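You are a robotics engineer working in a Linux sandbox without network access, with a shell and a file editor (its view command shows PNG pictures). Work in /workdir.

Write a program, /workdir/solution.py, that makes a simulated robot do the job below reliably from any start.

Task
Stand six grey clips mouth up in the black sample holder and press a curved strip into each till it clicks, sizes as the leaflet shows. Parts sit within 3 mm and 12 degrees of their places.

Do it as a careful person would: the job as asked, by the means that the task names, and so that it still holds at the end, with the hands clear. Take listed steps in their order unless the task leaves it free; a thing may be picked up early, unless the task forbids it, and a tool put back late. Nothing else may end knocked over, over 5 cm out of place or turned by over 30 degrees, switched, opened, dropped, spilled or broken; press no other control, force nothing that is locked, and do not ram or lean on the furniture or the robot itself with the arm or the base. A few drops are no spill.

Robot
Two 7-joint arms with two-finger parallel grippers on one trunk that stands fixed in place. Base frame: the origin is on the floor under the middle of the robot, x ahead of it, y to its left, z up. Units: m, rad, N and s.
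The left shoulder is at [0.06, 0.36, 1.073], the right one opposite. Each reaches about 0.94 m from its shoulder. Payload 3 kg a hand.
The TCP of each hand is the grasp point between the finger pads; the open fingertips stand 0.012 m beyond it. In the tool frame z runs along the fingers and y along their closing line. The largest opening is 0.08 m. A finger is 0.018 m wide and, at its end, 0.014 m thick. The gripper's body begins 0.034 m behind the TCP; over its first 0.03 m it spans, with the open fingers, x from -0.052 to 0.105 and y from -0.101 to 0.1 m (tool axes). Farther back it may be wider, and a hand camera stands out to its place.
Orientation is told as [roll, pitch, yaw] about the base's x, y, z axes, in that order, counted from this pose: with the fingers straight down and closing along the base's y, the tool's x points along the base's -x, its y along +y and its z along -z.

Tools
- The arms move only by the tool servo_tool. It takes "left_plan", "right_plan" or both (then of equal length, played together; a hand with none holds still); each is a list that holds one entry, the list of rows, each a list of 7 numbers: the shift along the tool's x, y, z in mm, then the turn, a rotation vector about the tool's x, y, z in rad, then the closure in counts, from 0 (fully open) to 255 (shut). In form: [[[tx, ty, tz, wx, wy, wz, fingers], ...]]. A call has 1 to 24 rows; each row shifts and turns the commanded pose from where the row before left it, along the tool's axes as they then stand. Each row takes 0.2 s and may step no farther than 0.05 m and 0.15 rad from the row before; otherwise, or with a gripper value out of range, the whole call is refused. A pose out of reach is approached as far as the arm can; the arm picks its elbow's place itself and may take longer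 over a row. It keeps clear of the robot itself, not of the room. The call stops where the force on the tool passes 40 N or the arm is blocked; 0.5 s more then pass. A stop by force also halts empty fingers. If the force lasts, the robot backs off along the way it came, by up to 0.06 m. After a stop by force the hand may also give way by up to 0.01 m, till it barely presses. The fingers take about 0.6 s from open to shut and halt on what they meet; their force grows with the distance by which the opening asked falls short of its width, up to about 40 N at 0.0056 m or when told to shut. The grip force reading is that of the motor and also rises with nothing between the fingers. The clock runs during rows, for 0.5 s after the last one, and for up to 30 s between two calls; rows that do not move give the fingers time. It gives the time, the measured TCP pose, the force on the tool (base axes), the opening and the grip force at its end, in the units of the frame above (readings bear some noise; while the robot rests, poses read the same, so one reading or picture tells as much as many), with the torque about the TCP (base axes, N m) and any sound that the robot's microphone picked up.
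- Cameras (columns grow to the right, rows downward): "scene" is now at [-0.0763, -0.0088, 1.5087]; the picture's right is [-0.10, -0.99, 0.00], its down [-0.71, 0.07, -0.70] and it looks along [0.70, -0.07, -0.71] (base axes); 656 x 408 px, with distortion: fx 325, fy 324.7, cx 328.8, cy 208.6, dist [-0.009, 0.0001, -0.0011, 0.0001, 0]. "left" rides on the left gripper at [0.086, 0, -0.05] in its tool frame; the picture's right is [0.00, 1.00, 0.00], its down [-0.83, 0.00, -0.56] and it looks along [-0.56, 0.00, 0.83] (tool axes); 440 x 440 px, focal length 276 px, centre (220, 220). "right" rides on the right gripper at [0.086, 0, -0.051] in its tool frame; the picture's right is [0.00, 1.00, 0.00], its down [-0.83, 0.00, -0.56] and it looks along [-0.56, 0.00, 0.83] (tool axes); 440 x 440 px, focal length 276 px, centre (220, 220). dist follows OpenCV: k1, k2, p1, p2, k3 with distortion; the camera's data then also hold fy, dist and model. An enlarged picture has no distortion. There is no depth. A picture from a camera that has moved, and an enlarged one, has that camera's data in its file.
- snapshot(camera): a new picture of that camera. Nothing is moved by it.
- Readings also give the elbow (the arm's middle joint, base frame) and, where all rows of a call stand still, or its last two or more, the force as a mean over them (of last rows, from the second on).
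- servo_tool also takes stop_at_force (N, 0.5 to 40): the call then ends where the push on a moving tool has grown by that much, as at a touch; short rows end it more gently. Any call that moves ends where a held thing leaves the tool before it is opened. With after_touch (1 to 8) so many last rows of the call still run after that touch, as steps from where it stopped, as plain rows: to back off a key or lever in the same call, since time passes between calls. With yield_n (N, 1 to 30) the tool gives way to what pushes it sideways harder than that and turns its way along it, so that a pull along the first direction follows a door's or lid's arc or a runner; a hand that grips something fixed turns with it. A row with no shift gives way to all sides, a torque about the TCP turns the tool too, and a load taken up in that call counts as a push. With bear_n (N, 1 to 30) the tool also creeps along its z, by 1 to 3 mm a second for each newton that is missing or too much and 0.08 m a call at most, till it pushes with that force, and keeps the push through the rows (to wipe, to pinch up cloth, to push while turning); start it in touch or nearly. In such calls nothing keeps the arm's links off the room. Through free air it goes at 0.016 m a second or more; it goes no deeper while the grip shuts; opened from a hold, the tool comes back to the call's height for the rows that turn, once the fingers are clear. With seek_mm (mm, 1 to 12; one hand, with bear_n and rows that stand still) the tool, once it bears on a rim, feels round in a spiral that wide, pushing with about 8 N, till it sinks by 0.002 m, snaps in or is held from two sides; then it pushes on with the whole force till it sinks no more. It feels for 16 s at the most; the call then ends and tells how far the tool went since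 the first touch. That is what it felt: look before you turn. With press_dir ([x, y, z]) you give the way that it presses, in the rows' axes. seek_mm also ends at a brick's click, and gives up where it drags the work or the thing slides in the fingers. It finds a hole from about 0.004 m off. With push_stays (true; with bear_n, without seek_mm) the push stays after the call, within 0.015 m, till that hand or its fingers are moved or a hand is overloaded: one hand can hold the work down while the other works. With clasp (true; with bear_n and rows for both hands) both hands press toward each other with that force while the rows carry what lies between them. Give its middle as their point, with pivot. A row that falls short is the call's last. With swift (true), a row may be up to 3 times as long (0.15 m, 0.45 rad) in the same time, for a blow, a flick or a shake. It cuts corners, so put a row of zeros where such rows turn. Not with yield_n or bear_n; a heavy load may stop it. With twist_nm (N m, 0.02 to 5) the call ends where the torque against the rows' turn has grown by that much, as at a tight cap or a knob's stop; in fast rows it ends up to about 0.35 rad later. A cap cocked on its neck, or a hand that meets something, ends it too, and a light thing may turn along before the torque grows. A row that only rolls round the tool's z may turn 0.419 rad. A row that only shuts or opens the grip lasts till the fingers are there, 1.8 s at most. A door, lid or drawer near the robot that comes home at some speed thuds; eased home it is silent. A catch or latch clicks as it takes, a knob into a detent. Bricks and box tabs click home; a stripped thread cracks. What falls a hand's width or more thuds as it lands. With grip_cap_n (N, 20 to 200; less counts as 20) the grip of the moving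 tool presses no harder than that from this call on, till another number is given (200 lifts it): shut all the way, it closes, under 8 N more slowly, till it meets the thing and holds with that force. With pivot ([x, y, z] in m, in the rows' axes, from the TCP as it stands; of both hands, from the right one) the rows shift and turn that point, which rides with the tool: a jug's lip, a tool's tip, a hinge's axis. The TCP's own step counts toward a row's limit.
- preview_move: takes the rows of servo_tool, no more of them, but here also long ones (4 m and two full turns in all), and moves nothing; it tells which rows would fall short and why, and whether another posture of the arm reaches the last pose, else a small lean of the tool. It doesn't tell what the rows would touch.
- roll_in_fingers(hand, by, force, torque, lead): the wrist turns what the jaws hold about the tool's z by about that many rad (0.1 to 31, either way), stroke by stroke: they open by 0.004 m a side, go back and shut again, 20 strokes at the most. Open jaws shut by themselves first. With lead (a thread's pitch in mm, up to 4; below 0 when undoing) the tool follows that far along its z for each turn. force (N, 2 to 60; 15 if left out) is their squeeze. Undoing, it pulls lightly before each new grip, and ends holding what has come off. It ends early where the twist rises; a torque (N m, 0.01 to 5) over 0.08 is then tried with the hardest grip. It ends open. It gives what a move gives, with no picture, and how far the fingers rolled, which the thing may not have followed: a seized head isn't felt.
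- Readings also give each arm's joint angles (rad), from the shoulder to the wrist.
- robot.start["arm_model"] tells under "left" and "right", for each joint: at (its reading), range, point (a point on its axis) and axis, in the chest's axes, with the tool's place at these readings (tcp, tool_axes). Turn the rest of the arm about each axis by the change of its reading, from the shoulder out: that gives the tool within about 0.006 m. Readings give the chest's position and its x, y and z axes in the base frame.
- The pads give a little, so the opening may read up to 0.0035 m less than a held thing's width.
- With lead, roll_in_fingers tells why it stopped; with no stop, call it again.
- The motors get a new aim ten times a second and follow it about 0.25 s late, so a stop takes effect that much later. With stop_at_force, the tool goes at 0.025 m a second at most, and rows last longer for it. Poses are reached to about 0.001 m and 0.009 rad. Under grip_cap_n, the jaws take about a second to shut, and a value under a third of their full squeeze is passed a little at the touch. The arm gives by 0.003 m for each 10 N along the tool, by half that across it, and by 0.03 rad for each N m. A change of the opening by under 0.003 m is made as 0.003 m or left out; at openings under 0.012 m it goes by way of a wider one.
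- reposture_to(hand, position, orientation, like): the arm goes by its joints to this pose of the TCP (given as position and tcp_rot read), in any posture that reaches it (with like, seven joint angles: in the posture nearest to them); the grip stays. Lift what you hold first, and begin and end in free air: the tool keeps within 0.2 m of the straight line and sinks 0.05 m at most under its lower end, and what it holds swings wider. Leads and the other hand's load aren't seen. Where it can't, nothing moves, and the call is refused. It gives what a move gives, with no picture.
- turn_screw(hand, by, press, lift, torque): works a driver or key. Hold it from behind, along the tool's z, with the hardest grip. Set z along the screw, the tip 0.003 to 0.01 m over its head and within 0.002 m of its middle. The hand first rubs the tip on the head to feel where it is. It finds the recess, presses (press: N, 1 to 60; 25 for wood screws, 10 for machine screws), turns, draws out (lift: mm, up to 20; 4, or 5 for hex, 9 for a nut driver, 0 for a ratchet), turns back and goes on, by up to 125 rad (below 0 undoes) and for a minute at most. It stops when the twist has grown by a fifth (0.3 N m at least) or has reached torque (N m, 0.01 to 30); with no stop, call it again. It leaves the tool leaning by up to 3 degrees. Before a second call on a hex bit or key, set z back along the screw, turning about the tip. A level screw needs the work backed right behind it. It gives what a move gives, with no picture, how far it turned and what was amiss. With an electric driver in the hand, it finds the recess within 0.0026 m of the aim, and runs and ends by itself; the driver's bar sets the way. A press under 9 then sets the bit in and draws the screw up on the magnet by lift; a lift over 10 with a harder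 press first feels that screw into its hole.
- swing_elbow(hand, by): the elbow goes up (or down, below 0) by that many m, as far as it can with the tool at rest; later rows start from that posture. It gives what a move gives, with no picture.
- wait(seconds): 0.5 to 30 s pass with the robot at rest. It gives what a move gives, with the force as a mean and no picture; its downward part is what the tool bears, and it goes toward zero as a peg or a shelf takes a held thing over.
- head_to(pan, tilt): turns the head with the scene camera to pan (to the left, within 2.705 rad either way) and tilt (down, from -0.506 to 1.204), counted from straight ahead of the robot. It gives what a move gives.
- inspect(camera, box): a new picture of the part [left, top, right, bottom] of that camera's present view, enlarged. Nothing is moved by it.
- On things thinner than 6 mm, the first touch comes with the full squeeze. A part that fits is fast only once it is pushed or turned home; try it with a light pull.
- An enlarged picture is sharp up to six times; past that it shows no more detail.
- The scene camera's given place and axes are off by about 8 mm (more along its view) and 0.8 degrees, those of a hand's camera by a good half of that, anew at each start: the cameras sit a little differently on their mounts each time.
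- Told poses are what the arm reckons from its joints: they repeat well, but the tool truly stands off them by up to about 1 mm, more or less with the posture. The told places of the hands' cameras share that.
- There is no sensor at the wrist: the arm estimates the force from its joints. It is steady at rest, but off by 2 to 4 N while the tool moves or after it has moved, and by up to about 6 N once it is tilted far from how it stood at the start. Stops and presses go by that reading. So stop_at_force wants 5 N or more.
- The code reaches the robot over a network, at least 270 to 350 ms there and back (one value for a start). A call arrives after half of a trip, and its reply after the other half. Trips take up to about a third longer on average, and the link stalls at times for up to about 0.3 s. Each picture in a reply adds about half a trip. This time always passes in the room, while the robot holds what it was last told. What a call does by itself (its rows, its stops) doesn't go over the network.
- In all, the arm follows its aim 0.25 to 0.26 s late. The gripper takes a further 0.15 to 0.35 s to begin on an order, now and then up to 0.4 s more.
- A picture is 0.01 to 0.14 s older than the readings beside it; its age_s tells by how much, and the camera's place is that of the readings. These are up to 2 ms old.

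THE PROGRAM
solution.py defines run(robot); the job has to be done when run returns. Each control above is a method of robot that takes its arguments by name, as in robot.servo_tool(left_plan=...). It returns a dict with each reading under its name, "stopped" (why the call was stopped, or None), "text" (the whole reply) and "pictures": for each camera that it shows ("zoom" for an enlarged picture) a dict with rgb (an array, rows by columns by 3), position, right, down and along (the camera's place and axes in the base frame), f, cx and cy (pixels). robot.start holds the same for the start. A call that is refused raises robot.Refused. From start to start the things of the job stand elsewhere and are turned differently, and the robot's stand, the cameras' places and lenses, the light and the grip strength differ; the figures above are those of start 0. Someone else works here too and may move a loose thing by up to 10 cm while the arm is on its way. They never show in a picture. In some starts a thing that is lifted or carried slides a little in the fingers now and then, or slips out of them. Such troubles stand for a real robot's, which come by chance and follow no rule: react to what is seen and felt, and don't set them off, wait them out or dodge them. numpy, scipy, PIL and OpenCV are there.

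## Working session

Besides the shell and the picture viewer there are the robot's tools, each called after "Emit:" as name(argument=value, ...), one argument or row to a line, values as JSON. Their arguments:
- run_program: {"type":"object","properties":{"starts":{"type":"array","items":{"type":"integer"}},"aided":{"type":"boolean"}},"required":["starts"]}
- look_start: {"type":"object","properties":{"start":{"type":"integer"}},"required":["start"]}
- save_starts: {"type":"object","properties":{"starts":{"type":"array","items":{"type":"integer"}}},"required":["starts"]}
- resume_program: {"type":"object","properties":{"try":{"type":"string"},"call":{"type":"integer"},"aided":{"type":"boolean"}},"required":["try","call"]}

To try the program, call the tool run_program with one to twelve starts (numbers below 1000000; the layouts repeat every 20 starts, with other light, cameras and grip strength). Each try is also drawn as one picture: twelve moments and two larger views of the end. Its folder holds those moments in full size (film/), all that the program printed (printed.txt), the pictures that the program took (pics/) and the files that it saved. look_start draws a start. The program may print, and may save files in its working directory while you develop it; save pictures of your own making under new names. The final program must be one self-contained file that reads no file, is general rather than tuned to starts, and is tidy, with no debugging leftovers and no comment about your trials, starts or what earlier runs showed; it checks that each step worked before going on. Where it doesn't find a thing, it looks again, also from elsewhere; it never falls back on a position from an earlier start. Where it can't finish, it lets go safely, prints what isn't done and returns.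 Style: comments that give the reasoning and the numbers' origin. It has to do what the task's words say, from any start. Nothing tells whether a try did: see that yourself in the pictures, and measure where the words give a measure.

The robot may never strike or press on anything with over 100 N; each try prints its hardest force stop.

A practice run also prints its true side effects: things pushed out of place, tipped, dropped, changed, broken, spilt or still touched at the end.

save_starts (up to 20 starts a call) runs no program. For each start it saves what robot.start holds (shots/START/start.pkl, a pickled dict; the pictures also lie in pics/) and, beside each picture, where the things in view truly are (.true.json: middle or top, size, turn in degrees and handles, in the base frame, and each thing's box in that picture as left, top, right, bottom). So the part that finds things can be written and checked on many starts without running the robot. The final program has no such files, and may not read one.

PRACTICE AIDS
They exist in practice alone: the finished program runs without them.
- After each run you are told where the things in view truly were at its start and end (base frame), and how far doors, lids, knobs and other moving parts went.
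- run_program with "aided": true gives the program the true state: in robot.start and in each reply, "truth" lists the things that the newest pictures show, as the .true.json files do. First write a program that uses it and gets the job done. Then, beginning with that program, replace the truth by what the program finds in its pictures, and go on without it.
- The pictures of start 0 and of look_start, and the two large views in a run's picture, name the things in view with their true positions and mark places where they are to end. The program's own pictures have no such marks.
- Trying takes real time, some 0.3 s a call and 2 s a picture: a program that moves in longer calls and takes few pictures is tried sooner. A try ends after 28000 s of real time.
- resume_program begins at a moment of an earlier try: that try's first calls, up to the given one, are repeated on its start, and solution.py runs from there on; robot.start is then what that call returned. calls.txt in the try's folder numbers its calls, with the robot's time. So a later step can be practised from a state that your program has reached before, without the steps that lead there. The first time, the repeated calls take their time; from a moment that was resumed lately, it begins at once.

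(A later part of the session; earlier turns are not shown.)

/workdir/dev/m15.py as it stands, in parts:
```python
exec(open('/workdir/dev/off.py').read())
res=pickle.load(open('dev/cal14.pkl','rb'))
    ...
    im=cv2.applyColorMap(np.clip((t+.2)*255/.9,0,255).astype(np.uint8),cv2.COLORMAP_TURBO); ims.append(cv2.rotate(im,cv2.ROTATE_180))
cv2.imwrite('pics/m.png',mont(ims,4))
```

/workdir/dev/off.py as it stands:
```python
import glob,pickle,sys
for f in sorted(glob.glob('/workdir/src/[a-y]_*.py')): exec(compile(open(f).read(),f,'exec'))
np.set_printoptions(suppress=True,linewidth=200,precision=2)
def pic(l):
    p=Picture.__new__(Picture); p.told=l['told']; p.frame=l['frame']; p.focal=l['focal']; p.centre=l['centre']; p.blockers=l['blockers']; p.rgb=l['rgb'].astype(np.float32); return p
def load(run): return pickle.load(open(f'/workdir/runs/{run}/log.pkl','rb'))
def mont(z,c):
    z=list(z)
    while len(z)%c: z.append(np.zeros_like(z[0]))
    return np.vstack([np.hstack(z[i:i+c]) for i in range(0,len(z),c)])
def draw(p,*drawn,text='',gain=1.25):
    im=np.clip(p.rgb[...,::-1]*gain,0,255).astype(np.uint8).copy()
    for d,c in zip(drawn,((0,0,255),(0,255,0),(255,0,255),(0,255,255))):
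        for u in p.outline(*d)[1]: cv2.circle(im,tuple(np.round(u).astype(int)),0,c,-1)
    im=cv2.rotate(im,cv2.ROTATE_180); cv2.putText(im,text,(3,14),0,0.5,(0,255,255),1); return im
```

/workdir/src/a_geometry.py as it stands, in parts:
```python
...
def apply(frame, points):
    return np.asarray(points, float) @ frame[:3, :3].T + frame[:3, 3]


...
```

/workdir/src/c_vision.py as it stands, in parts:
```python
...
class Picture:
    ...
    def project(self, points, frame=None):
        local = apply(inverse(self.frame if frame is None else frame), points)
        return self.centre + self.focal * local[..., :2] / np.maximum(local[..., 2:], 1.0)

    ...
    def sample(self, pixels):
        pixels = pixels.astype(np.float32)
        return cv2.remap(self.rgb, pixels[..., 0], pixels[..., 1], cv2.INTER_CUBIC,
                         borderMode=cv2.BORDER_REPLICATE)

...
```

```bash
cd /workdir; cut -c1-900 runs/015_start0/out.txt; cat > dev/m16.py <<'E'
exec(open('/workdir/dev/off.py').read())
L=load('015_start0'); ims=[]
for l,ax,R in zip(L,(1,1,0,0),(120,45,120,45)):
    p=pic(l); u=np.linspace(-R,R,800); v=np.linspace(-R,R,800)-(50 if R>100 else 10); U,V=np.meshgrid(u,v)
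    P=np.zeros(U.shape+(3,)); P[...,ax]=U; P[...,2]=V
    im=np.clip(p.sample(p.project(apply(l['tool'],P)))[...,::-1]*1.2,0,255).astype(np.uint8).copy()
    st=20 if R>100 else 10
    for k in range(-200,200,st):
        i=int((k-u[0])/(u[1]-u[0])); j=int((k-v[0])/(u[1]-u[0]))
        if 0<=i<800: im[::5,i]=(0,0,255); cv2.putText(im,str(k),(i+2,12),0,.4,(0,0,255))
        if 0<=j<800: im[j,::5]=(0,0,255); cv2.putText(im,str(k),(2,j-2),0,.4,(0,0,255))
    ims.append(im)
cv2.imwrite('pics/m.png',mont(ims,2))
E
python3 dev/m16.py
```

```text
{'at': [-0.01431, -0.22166, -0.00227, 2.36911, -0.00227, 0.99501, -0.01676], 'range': [[-2.86234, 2.86234], [-1.72788, 1.72788], [-2.86234, 2.86234], [0.10472, 3.03687], [-2.86234, 2.86234], [-0.57596, 3.12414], [-3.64774, 2.07694]], 'point': [[0.06, -0.36, 0.0], [0.06, -0.36, 0.0], [-0.0095, -0.359, 0.3083], [0.071, -0.3603, 0.3264], [0.4378, -0.3663, 0.1862], [0.4378, -0.3663, 0.1862], [0.5257, -0.3678, 0.0791]], 'axis': [[0.0, 0.0, 1.0], [0.0142, 0.9999, 0.0], [-0.2199, 0.0031, 0.9755], [0.0164, 0.9999, 0.0005], [0.8382, -0.0135, -0.5452], [0.0152, 0.9999, -0.0013], [-0.0008, -0.0013, -1.0]], 'slides': [False, False, False, False, False, False, False], 'tcp': [0.5256, -0.3679, -0.0209], 'tool_axes': [[-1.0, -0.0016, 0.0008], [-0.0016, 1.0, -0.0013], [-0.0008, -0.0013, -1.0]]}
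([700, -200, 800], [0, 0, 0]) -> {'stopped': None, 'text': 'every row is in reach', 'every row is in reach': ''}
([700, -200, 800], [0, 0, 0]) -> {'stopped': None, 'text': 'right hand would fall short: row 2, 3 (row 2: the arm is stretched; short by 0.054 m and 0.0 rad; another posture of the arm reaches the last pose)', 'right hand would fall short': 'row 2, 3 (row 2: the arm is stretched; short by 0.054 m and 0.0 rad; another posture of the arm reaches the last pose)'}
([700, -200, 800], [-150, 0, 0]) -> {'stopped': None, 'text': 'right hand would fall short: row 2 (row 2: joint 7 at its end (1 is at the shoulder); short by 0.0 m and 0.14 rad; another posture of the arm reaches the last pose)', 'right hand would fall short': 'row 2 (row 2: joint 7 at its end (1 is at the shoulder); short by 0.0 m and 0.14 rad; another posture of the arm reaches the last pose)'}
([700, -200, 800], [250, 0, 0]) -> {'stopped': None, 'text': 'every row is in reach', 'every row is in reach': ''}
([430, -320, 755], [0, -90, 0]) -> {'stopped': None, 'text': 'right hand would fall short: row 2, 3 (row 2: joint 5 at its end (1 is at the shoulder); short by 0.007 m and 0.052 rad; no clear posture reaches the last pose from here; it does with the tool turned by [0.0, 0.192, -0.192] rad about the base axes)', 'right hand would fall short': 'row 2, 3 (row 2: joint 5 at its end (1 is at the shoulder); short by 0.007 m and 0.052 rad; no clear posture reaches the last pose from here; it does with the tool turned by [0.0, 0.192, -0.192] rad about the base axes)'}
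([430, -320, 755], [180, 90, 0]) -> {'stopped': None, 'text': 'right hand would fall short: row 3, 4 (row 3: joint 5 at its end (1 is at the shoulder); short by 0.006 m and 0.052 rad; no clear posture reaches the last pose from here; it does with the tool turned by [0.0, 0.192, -0.192] rad about the base axes)', 'right hand would fall short': 'row 3, 4 (row 3: joint 5 at its end (1 is at the shoulder); short by 0.006 m and 0.052 rad; no clear posture reaches the last pose from here; it does with the tool turned by [0.0, 0.192, -0.192] rad about the base axes)'}
([530, -320, 755], [90, 45, 0]) -> {'stopped': None, 'text': 'every row is in reach', 'every row is in reach': ''}
([530, -320, 755], [-90, 45, 0]) -> {'stopped': None, 'text': 'every row is in reach', 'every row is in reach': ''}
([530, -320, 755], [0, 45, 0]) -> {'stopped': None, 'text': 'every row is in reach', 'every row is in reach': ''}
([580, -320, 755], [0, -90, 0]) -> {'stopped': None, 'text': 'right hand would fall short: row 3 (row 3: joint 2, 5 at its end (1 is at the shoulder); short by 0.001 m and 0.698 rad; another posture of the arm reaches the last pose)', 'right hand would fall short': 'row 3 (row 3: joint 2, 5 at its end (1 is at the shoulder); short by 0.001 m and 0.698 rad; another posture of the arm reaches the last pose)'}
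([580, -320, 755], [180, 90, 0]) -> {'stopped': None, 'text': 'right hand would fall short: row 4 (row 4: joint 5 at its end (1 is at the shoulder); short by 0.001 m and 0.698 rad; another posture of the arm reaches the last pose)', 'right hand would fall short': 'row 4 (row 4: joint 5 at its end (1 is at the shoulder); short by 0.001 m and 0.698 rad; another posture of the arm reaches the last pose)'}
([680, -320, 755], [90, 45, 0]) -> {'stopped': None, 'text': 'every row is in reach', 'every row is in reach': ''}
([680, -320, 755], [-90, 45, 0]) -> {'stopped': None, 'text': 'every row is in reach', 'every row is in reach': ''}
([680, -320, 755], [0, 45, 0]) -> {'stopped': None, 'text': 'every row is in reach', 'every row is in reach': ''}
```

View /workdir/pics/m.png

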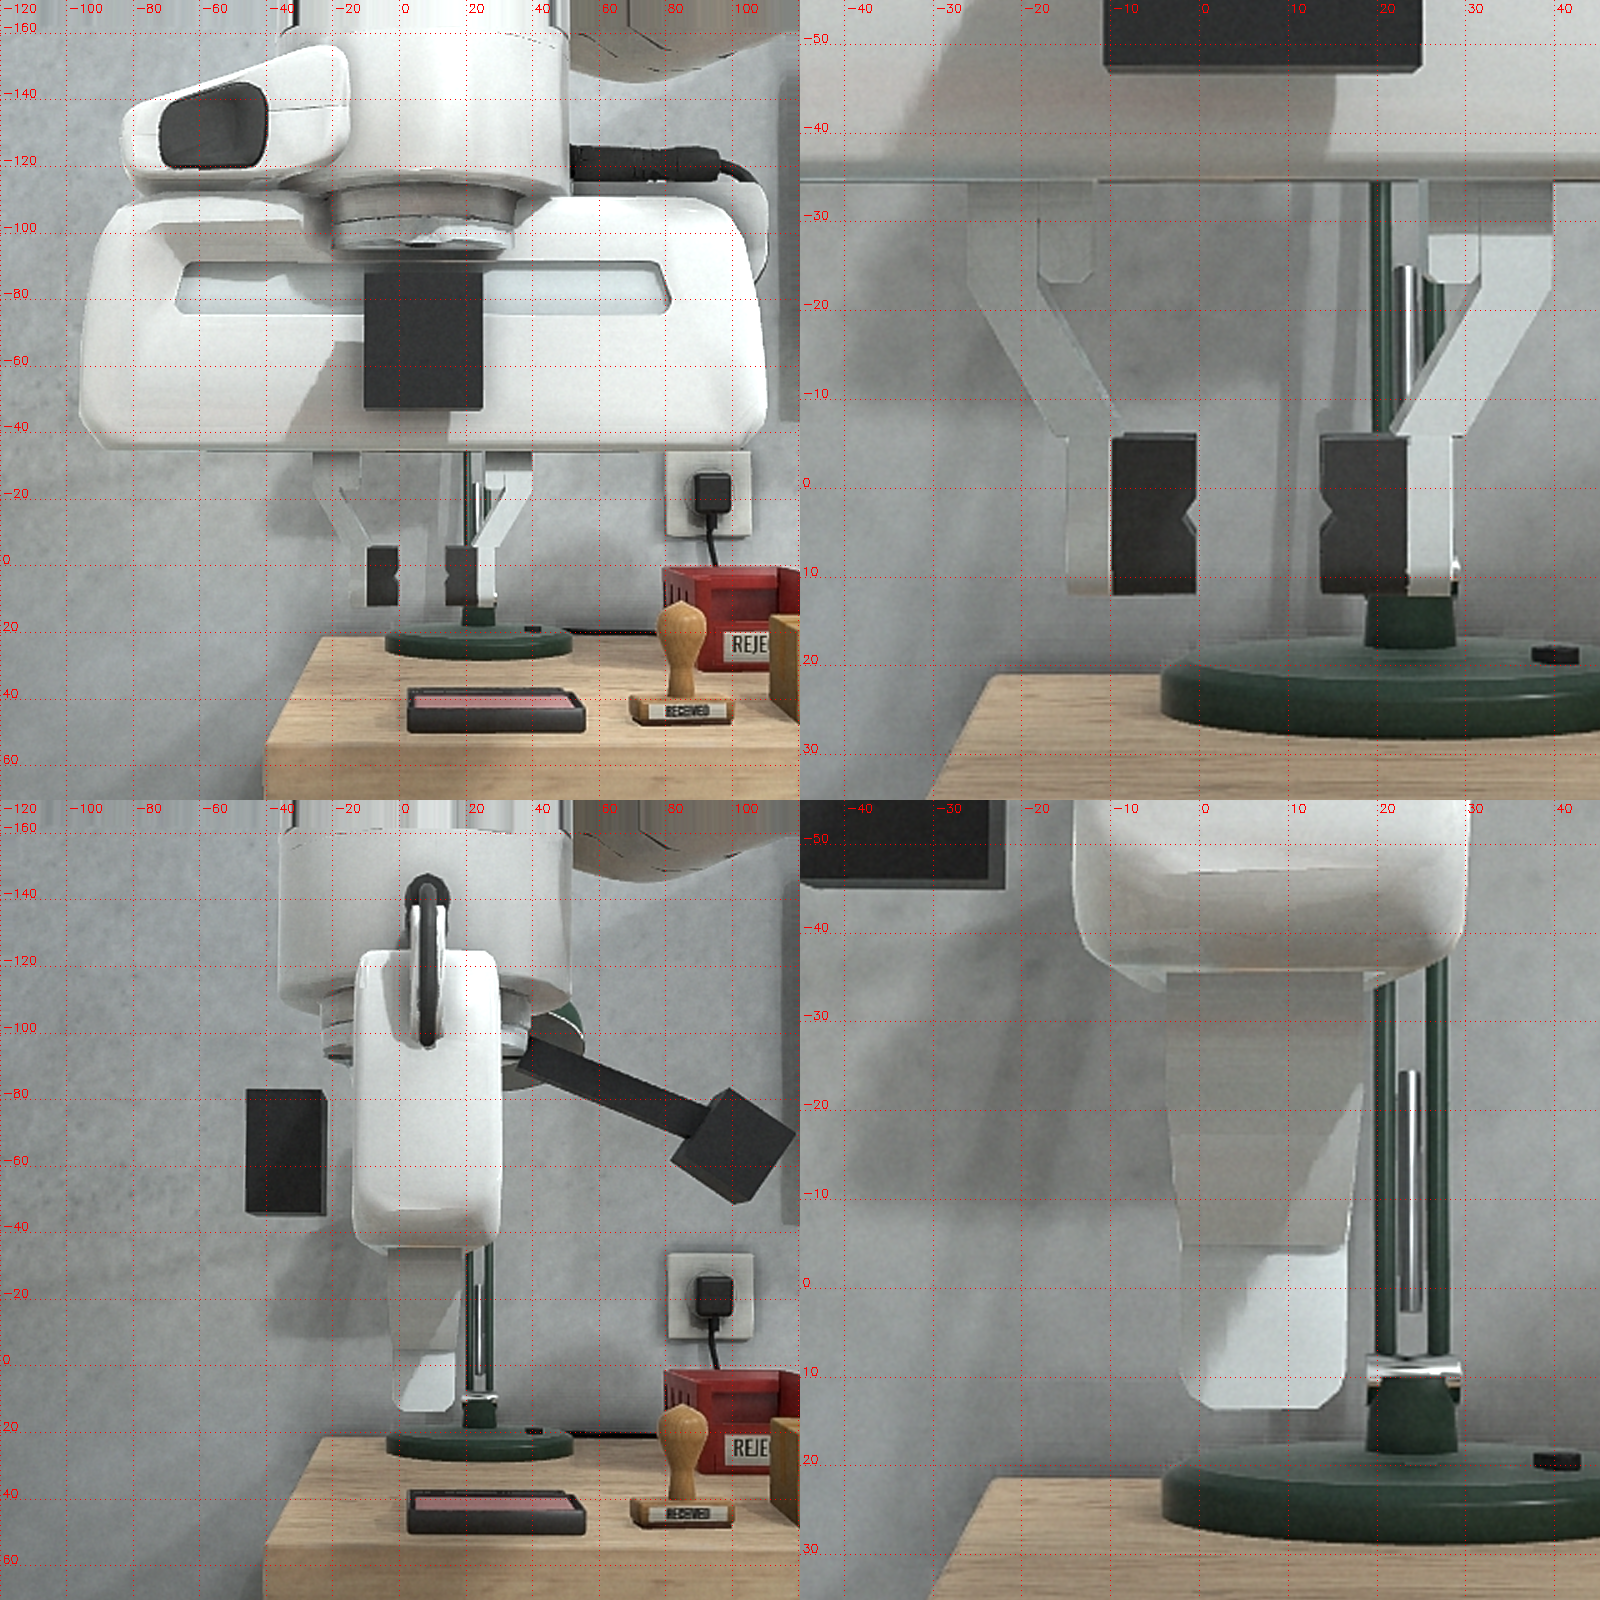

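```bash
cd /workdir && ls && ls src dev runs && cat src/a_geometry.py src/b_shapes.py
```

```text
dev
pics
runs
shots
solution.py
src
start0
t1.py
t2.py
dev:
cal14.pkl
clipx.pkl
dbg.py
e1.py
e10.py
e11.py
e2.py
e3.py
e4.py
e5.py
e6.py
e7.py
e8.py
e9.py
lib0.py
lib1.py
m1.py
m10.py
m11.py
m12.py
m13.py
m14.py
m15.py
m16.py
m2.py
m3.py
m4.py
m5.py
m6.py
m7.py
m8.py
m9.py
mont.py
off.py
show.py
t1.py
t2.py
t3.py
vis0.py
x0.npy

runs:
002_start1
003_start0
004_start0
005_start0
006_start0
007_start0
008_start0
009_start0
009_start11
010_start0
011_start0
012_start0
013_start0
014_start12
014_start13
014_start15
014_start18
014_start19
014_start2
014_start3
014_start4
014_start5
014_start8
015_start0

src:
a_geometry.py
b_shapes.py
c_vision.py
d_arm.py
import itertools

import cv2
import numpy as np
from scipy.spatial.transform import Rotation

UP = np.array([0.0, 0.0, 1.0])


class Trouble(Exception):
    """A step has failed in a way that its own retries cannot mend."""


# ---------------------------------------------------------------------------
# Poses: 4 x 4 matrices
# ---------------------------------------------------------------------------

def pose(position=(0, 0, 0), rotation=np.eye(3)):
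    frame = np.eye(4)
    frame[:3, :3], frame[:3, 3] = rotation, position
    return frame


def turn(x=0.0, y=0.0, z=0.0):
    """The rotation matrix of a rotation vector in degrees."""
    return cv2.Rodrigues(np.radians(np.array([x, y, z], float)))[0]


def inverse(frame):
    return pose(-frame[:3, 3] @ frame[:3, :3], frame[:3, :3].T)


def apply(frame, points):
    return np.asarray(points, float) @ frame[:3, :3].T + frame[:3, 3]


def nudged(frame, change):
    """The frame shifted along and turned about its own axes by six numbers."""
    return frame @ pose(change[:3], turn(*change[3:]))


def difference(frame, other):
    """The six numbers that nudge frame onto other."""
    change = inverse(frame) @ other
    return np.r_[change[:3, 3], Rotation.from_matrix(change[:3, :3]).as_rotvec(degrees=True)]


def unit(vectors):
    return vectors / np.maximum(np.linalg.norm(vectors, axis=-1, keepdims=True), 1e-9)


def heading(vector):
    return np.degrees(np.arctan2(vector[1], vector[0]))


def wrapped(angle):
    return (angle + 180) % 360 - 180


def boxes(*spans):
    """Boxes given as (x0, x1, y0, y1, z0, z1), as an array of low and high corners."""
    return np.sort(np.array(spans, float).reshape(-1, 3, 2), axis=2).transpose(0, 2, 1)


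def box_distance(points, solid):
    """Each point's distance from the nearest box; below zero inside one."""
    gap = np.maximum(solid[None, :, 0] - points[:, None], points[:, None] - solid[None, :, 1])
    return (np.linalg.norm(np.maximum(gap, 0), axis=2) + np.minimum(gap.max(2), 0)).min(1)


def in_sight(points, eye, solid):
    """Which points are seen from the eye past the boxes (the slab test)."""
    ray = unit(eye - points)
    slowness = 1 / np.where(abs(ray) < 1e-9, 1e-9, ray)[:, None]
    low, high = ((solid[None, :, side] - points[:, None]) * slowness for side in (0, 1))
    enters = np.maximum(np.minimum(low, high).max(2), 0)
    return (np.maximum(low, high).min(2) - enters < 0.03).all(1)


def robust_solve(residuals, start, spread, noise, rounds=3):
    """Gauss-Newton with Cauchy weights. The unknowns are tied to zero by their spread."""
    values, spread = np.array(start, float), np.asarray(spread, float)
    steps = np.eye(len(values)) * 0.01
    for _ in range(rounds):
        errors = residuals(values)
        slopes = np.column_stack([(residuals(values + step) - errors) / 0.01 for step in steps])
        scale = max(noise, 1.5 * np.median(abs(errors)))
        weighted = slopes.T / (scale ** 2 + errors ** 2)
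        values -= np.linalg.solve(weighted @ slopes + np.diag(spread ** -2),
                                  weighted @ errors + values / spread ** 2)
    return values


# ---------------------------------------------------------------------------
# The parts' shapes, measured in enlarged pictures from several sides
# ---------------------------------------------------------------------------

class BoxShape:
    """A part made of boxes, with points and tangents along its sharp edges."""

    def __init__(self, solid, spacing, extra_edges=None):
        self.solid = solid
        points, tangents = [], []
        for (low, high), axis in itertools.product(solid, range(3)):
            count = max(1, int((high[axis] - low[axis]) / spacing))
            along = low[axis] + (high[axis] - low[axis]) * (np.arange(count) + 0.5) / count
            for corner in itertools.product(*zip(np.delete(low, axis), np.delete(high, axis))):
                points.append(np.insert(np.tile(corner, (count, 1)), axis, along, axis=1))
                tangents.append(np.tile(np.eye(3)[axis], (count, 1)))
        points, tangents = np.vstack(points), np.vstack(tangents)
        # An edge is sharp where one or three of the four quarters round it are filled.
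        filled = sum(box_distance(points + 0.07 * (a * np.roll(tangents, 1, 1) + b * np.roll(tangents, 2, 1)),
                                  solid) < 0 for a in (-1, 1) for b in (-1, 1))
        self.points, self.tangents = points[filled % 2 == 1], tangents[filled % 2 == 1]

    def edges(self, eye):
        seen = in_sight(self.points, eye, self.solid)
        return self.points[seen], self.tangents[seen]


class StripShape:
    """A straight foot and an arc. The origin is at the foot's end, z runs up it, the arc bends to +x."""

    WIDTH, THICKNESS, STRAIGHT, BEVEL = 7.4, 1.2, 12.0, 0.3

    def __init__(self, name, radius, sweep):
        self.name, self.radius = name, radius
        self.length = self.STRAIGHT + radius * np.radians(sweep)
        middle, _, _ = self.profile(np.linspace(0, self.length, 25))
        self.points = np.vstack([middle + [0, side * self.WIDTH / 2, 0] for side in (-1, 1)])

    def profile(self, lengths):
        """The middle line's points, tangents and outward normals at lengths from the foot."""
        bend = np.maximum(lengths - self.STRAIGHT, 0) / self.radius
        sin, cos, zero = np.sin(bend), np.cos(bend), np.zeros_like(bend)
        return (np.c_[self.radius * (1 - cos), zero, np.minimum(lengths, self.STRAIGHT) + self.radius * sin],
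                np.c_[sin, zero, cos], np.c_[-cos, zero, sin])

    def edges(self, eye):
        """The outline from the eye: the outermost corners of each cross section and of both ends."""
        half_width, half_thick, across = self.WIDTH / 2, self.THICKNESS / 2, np.array([0.0, 1.0, 0.0])
        middle, tangent, normal = self.profile(np.arange(0.6, self.length - 0.5, 0.5))
        corners = np.array([(a * (half_width - cut), b * (half_thick - self.BEVEL + cut))
                            for a in (-1, 1) for b in (-1, 1) for cut in (0, self.BEVEL)])
        section = corners[None, :, :1] * across + corners[None, :, 1:] * normal[:, None]
        sideways = np.einsum('ijk,ik->ij', section, np.cross(tangent, eye - middle))
        rows = np.arange(len(middle))
        points = [middle + section[rows, pick(sideways, axis=1)] for pick in (np.argmin, np.argmax)]
        tangents = [tangent, tangent]
        for end, way, face, outward in zip(*self.profile(np.array([0, self.length])), (-1, 1)):
            side = -np.sign((eye - end) @ face) * np.sign((eye - end) @ way * outward)
            points.append(end + side * half_thick * face + np.outer(np.linspace(-2.8, 2.8, 16), across))
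            tangents.append(np.tile(across, (16, 1)))
        return np.vstack(points), np.vstack(tangents)


def mirrored(*spans):
    return [span for x0, x1, *rest in spans for span in ((x0, x1, *rest), (-x1, -x0, *rest))]


# The clip: x along its length, z from foot to mouth, the slotted face towards -y.
CLIP_SIZE = np.array([14.4, 4.4, 13.9])
CLIP_SOLID = boxes(
    *mirrored((5.87, 7.2, -2.2, 2.2, 0, 13.9),           # end posts
              (3.85, 4.6, -1.72, 1.72, 0.46, 13.26),     # guides of the strip
              (4.6, 5.87, -1.63, 1.63, 0.09, 1.35),      # bridges between them
              (4.6, 5.87, -1.63, 1.63, 12.38, 13.64),
              (2.17, 3.85, -1.72, -0.95, 1.85, 11.87)),  # outer ribs
    (-1.23, 1.23, -1.72, -0.95, 1.85, 11.87),            # middle rib
    (-3.85, 3.85, -1.72, -0.95, 11.87, 13.11),           # bars over and under the slots
    (-3.85, 3.85, -1.72, -0.95, 1.37, 1.85),
    (-3.85, 3.85, -1.72, 1.72, 0.57, 1.37),              # floor
    (-3.85, 3.85, 0.95, 1.72, 4.62, 9.68))               # band across the back
CLIP = BoxShape(CLIP_SOLID, 0.5)
STRIPS = [StripShape('short', 22.5, 66), StripShape('medium', 27.7, 80), StripShape('long', 33.8, 98)]

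# A socket's rim, with the origin on the plate under its middle and y along the row.
SOCKET_HEIGHT = 5.8
SOCKET = BoxShape(boxes((-5.6, 5.6, -10.6, 10.6, 0, SOCKET_HEIGHT)), 0.7)
```

```bash
cd /workdir && cat src/c_vision.py src/d_arm.py
```

```text
# ---------------------------------------------------------------------------
# Pictures, and fitting shapes to their edges
# ---------------------------------------------------------------------------

GAMMA = 2.6  # undoing this tone curve puts a blurred edge's steepest point on the true edge


class Picture:
    """A picture and its camera's frame. blockers are the (frame, boxes) that may stand in its view."""

    def __init__(self, shot, mount=np.zeros(6), blockers=()):
        axes = Rotation.from_matrix(np.column_stack([shot['right'], shot['down'], shot['along']]))
        self.told = pose(1000 * np.array(shot['position']), axes.as_matrix())
        self.frame = nudged(self.told, mount)
        self.focal, self.centre = shot['f'], np.array([shot['cx'], shot['cy']]) - 0.5
        self.rgb = np.asarray(shot['rgb'], np.float32)
        self.blockers = list(blockers)

    @property
    def eye(self):
        return self.frame[:3, 3]

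    def project(self, points, frame=None):
        local = apply(inverse(self.frame if frame is None else frame), points)
        return self.centre + self.focal * local[..., :2] / np.maximum(local[..., 2:], 1.0)

    def on_plane(self, pixels, height):
        """Where the pixels' rays meet the level plane at this height."""
        flat = (np.asarray(pixels, float) - self.centre) / self.focal
        rays = np.concatenate([flat, np.ones_like(flat[..., :1])], -1) @ self.frame[:3, :3].T
        return self.eye + rays * (height - self.eye[2]) / rays[..., 2:]

    def contains(self, pixels, margin):
        return ((pixels >= margin) & (pixels < np.array(self.rgb.shape[1::-1]) - margin)).all(-1)

    def sample(self, pixels):
        pixels = pixels.astype(np.float32)
        return cv2.remap(self.rgb, pixels[..., 0], pixels[..., 1], cv2.INTER_CUBIC,
                         borderMode=cv2.BORDER_REPLICATE)

    def outline(self, shape, frame, blockers=()):
        """The shape's visible edge points (in its own frame), their pixels and the edges' normals there."""
        points, tangents = shape.edges(apply(inverse(frame), self.eye))
        world = apply(frame, points)
        pixels = self.project(world)
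        seen = self.contains(pixels, 4)
        for place, solid in [*self.blockers, *blockers]:
            seen &= in_sight(apply(inverse(place), world), apply(inverse(place), self.eye), solid)
        along = unit(self.project(apply(frame, points + 0.1 * tangents)) - pixels)
        return points[seen], pixels[seen], np.c_[-along[:, 1], along[:, 0]][seen]

    def find_edges(self, pixels, normals, reach):
        """The offset along each normal to the likeliest edge within reach, and its slope in grey levels a pixel."""
        if not len(pixels):
            return np.zeros(0), np.zeros(0)
        offsets = np.arange(-np.ceil(reach) - 2.5, np.ceil(reach) + 2.6, 0.5)
        line = pixels[:, None] + offsets[:, None] * normals[:, None]
        sideways = np.c_[-normals[:, 1], normals[:, 0]][:, None]
        profile = np.maximum(sum(self.sample(line + k * sideways) for k in (-1.5, -0.5, 0.5, 1.5)) / 4, 1)
        slope = np.linalg.norm(profile[:, 2:] - profile[:, :-2], axis=2) / np.sqrt(3)
        offsets, rows = offsets[1:-1], np.arange(len(pixels))[:, None]
        peak = (slope >= np.roll(slope, 1, 1)) & (slope >= np.roll(slope, -1, 1)) & (abs(offsets) <= reach)
        merit = peak * np.sqrt(slope) * np.exp(-(offsets / reach) ** 2)
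        best = np.clip(np.argmax(merit, 1), 3, len(offsets) - 4)[:, None]
        # The edge's exact place is the centroid of the slope's crest in linear light.
        light = (profile / 255) ** GAMMA
        crest = (light[:, 2:] - light[:, :-2])[rows, best + np.arange(-3, 4)]
        crest = (crest * crest[:, 3:4] / (light[rows, best + 1] + 0.01)).sum(2)
        crest = np.maximum(crest - 0.4 * crest.max(1, keepdims=True), 0) + 1e-12
        found = (crest * offsets[best + np.arange(-3, 4)]).sum(1) / crest.sum(1)
        return found, (slope * peak)[rows, best][:, 0]


def fit(shape, frame, pictures, spread, reaches=(6, 4, 2.5, 2), blockers=(), guess=None):
    """Move the shape from guess onto the pictures' edges, tied to frame by the spread (mm, degrees)."""
    change = np.zeros(6) if guess is None else difference(frame, guess)
    for reach in reaches:
        matches = []
        for picture in pictures:
            points, pixels, normals = picture.outline(shape, nudged(frame, change), blockers)
            offsets, slopes = picture.find_edges(pixels, normals, reach)
            good = slopes > 2.5  # above the grain
            matches.append((picture, points[good], (pixels + offsets[:, None] * normals)[good], normals[good]))
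        if sum(len(match[1]) for match in matches) < 12:
            break

        def residuals(values):
            place = nudged(frame, values)
            return np.concatenate([((picture.project(apply(place, points)) - found) * normals).sum(1)
                                   for picture, points, found, normals in matches])

        change = robust_solve(residuals, change, spread, 0.5, rounds=2)
    return nudged(frame, change)


def support(shape, frame, pictures, blockers=()):
    """The share of the shape's visible edges that the pictures show within a pixel."""
    hits = []
    for picture in pictures:
        _, pixels, normals = picture.outline(shape, frame, blockers)
        offsets, slopes = picture.find_edges(pixels, normals, 2)
        hits.append(np.clip(slopes / 3 - 0.5, 0, 1) * (abs(offsets) < 1))
    hits = np.concatenate(hits)
    return hits.sum() / max(len(hits), 20)


def edge_maps(picture, shrink):
    """Edge strength across each of eight directions, levelled so that faint edges count too."""
    small = cv2.GaussianBlur(cv2.resize(picture.rgb, None, fx=1 / shrink, fy=1 / shrink,
                                        interpolation=cv2.INTER_AREA), (0, 0), 0.6)
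    dx, dy = (cv2.Sobel(small, -1, *order, scale=1 / 8) for order in ((1, 0), (0, 1)))
    across = np.array([np.sqrt(((dx * np.cos(angle) + dy * np.sin(angle)) ** 2).mean(2))
                       for angle in np.arange(8) * np.pi / 8], np.float32)
    along = np.roll(across, 4, axis=0)
    return (across ** 2 - along ** 2) / (across ** 2 + along ** 2 + 3.0 ** 2)


def search(shape, frames, picture, radius, blockers=(), shrink=2):
    """Slide each frame's outline over the picture by up to radius mm. Gives (score, frame), best first.

    The frames move level, so a resting part stays on its support.
    """
    depth = np.linalg.norm(frames[0][:3, 3] - picture.eye)
    span = int(radius * picture.focal / depth / shrink) + 1
    maps = np.pad(edge_maps(picture, shrink), ((0, 0), (span, span + 1), (span, span + 1)))
    windows = np.lib.stride_tricks.sliding_window_view(maps, (2 * span + 1,) * 2, axis=(1, 2))
    results = []
    for frame in frames:
        _, pixels, normals = picture.outline(shape, frame, blockers)
        if len(pixels) < 20:
            continue
        column, row = np.round((pixels + 0.5) / shrink - 0.5).astype(int).T
        direction = np.round(np.arctan2(normals[:, 1], normals[:, 0]) * 8 / np.pi).astype(int) % 8
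        scores = windows[direction, row, column].mean(0)
        shift = (np.array(np.unravel_index(np.argmax(scores), scores.shape))[::-1] - span) * shrink
        middle = apply(frame, shape.points.mean(0))
        moved = picture.on_plane(picture.project(middle) + shift, middle[2]) - middle
        results.append((scores.max(), pose(moved) @ frame))
    return sorted(results, key=lambda result: -result[0])


# ---------------------------------------------------------------------------
# The arm
# ---------------------------------------------------------------------------

FINGERS_DOWN = np.diag([-1.0, 1.0, -1.0])
FULL_OPENING, FINGERTIP = 80.0, 12.0


def tool_pose(position, angles):
    """The tool at (yaw, pitch, roll). At yaw 0 its camera is nearest the robot; pitch lifts the camera."""
    yaw, pitch, roll = angles
    return pose(position, turn(z=yaw) @ turn(x=roll, y=pitch) @ FINGERS_DOWN)


def tool_angles(frame, near_yaw):
    """The angles of tool_pose, with the yaw counted on from near_yaw."""
    rotation = frame[:3, :3] @ FINGERS_DOWN
    _, _, z, w = Rotation.from_matrix(rotation).as_quat()
    yaw = near_yaw + wrapped(np.degrees(2 * np.arctan2(z, w)) - near_yaw)
    roll, pitch, _ = Rotation.from_matrix(turn(z=-yaw) @ rotation).as_rotvec(degrees=True)
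    return np.array([yaw, pitch, roll])


def finger_boxes(opening):
    half = opening / 2
    return boxes(*[(-9, 9, side * half, side * (half + 15), -9, FINGERTIP) for side in (-1, 1)],
                 *[(-10.5, 10.5, side * half, side * (half + 26), -34, -9) for side in (-1, 1)])


class Arm:
    """Moves one hand in base coordinates and takes its camera's pictures."""

    def __init__(self, robot, side):
        self.robot, self.side = robot, side
        self._read(robot.start)
        # Rows add to the commanded pose, so it is kept here beside the measured one.
        self.position, self.angles = self.tool[:3, 3].copy(), tool_angles(self.tool, 0)
        self.closure = 0.0
        self.camera = inverse(self.tool) @ Picture(robot.start['pictures'][side]).told
        self.focal = robot.start['pictures'][side]['f']
        self.mount = np.zeros(6)  # how the camera truly sits, from its told place

    def _read(self, reply):
        self.reply = reply
        self.tool = pose(1000 * np.array(reply[self.side + '_position']),
                         Rotation.from_euler('xyz', reply[self.side + '_tcp_rot']).as_matrix() @ FINGERS_DOWN)
        self.opening = 1000 * reply[self.side + '_width']
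        self.force = np.array(reply[self.side + '_ft_force'])

    def _send(self, rows, **options):
        rows = [[*map(float, row), self.closure] for row in rows]
        self._read(self.robot.servo_tool(**{self.side + '_plan': [rows]}, **options))
        return self.reply['stopped']

    def follow(self, waypoints, step=30.0, **options):
        """Go straight through (position, angles) waypoints. Gives the reason if the arm was stopped."""
        stations = [(self.position, self.angles)]
        for position, angles in waypoints:
            here, turned = stations[-1]
            shift, swing = np.asarray(position, float) - here, np.asarray(angles, float) - turned
            count = int(max(1, np.ceil(np.linalg.norm(shift) / step), np.ceil(np.linalg.norm(swing) / 7.5)))
            stations += [(here + shift * k / count, turned + swing * k / count) for k in range(1, count + 1)]
        for first in range(0, len(stations) - 1, 24):
            leg = stations[first:first + 25]
            frames = [tool_pose(*station) for station in leg]
            rows = np.array([difference(a, b) for a, b in zip(frames, frames[1:])])
            stopped = self._send(np.c_[rows[:, :3], np.radians(rows[:, 3:])], **options)
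            self.position, self.angles = leg[-1]
            if stopped and 'on the row\'s line' in stopped and np.allclose(leg[0][1], leg[-1][1]):
                way = unit(leg[-1][0] - leg[0][0])
                self.position = leg[0][0] + way * ((self.tool[:3, 3] - leg[0][0]) @ way)
            elif stopped:
                self.position, self.angles = self.tool[:3, 3].copy(), tool_angles(self.tool, leg[len(leg) // 2][1][0])
            if stopped:
                return stopped
        return None

    def move(self, position, angles=None, **options):
        return self.follow([(position, self.angles if angles is None else angles)], **options)

    def shift(self, offset, **options):
        return self.move(self.position + offset, **options)

    def set_opening(self, opening, **options):
        self.closure = float(255 * (1 - opening / FULL_OPENING))
        self._send([np.zeros(6)], **options)

    def _picture(self, shot):
        return Picture(shot, self.mount, [(self.tool, finger_boxes(self.opening))])

    def snapshot(self):
        return self._picture(self.robot.snapshot(camera=self.side)['pictures'][self.side])

    def enlarge(self, box):
        box = [int(round(side)) for side in box]
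        return self._picture(self.robot.inspect(camera=self.side, box=box)['pictures']['zoom'])

    def close_up(self, point, radius):
        """An enlarged picture of what lies within radius of the point; 74 pixels is the sharp limit of six times."""
        local = apply(inverse(nudged(self.tool @ self.camera, self.mount)), point)
        half = np.clip(round(self.focal * radius / local[2]), 37, 220)
        middle = np.clip(np.round(220 + self.focal * local[:2] / local[2]), half, 440 - half)
        return self.enlarge([*(middle - half), *(middle + half)])
```

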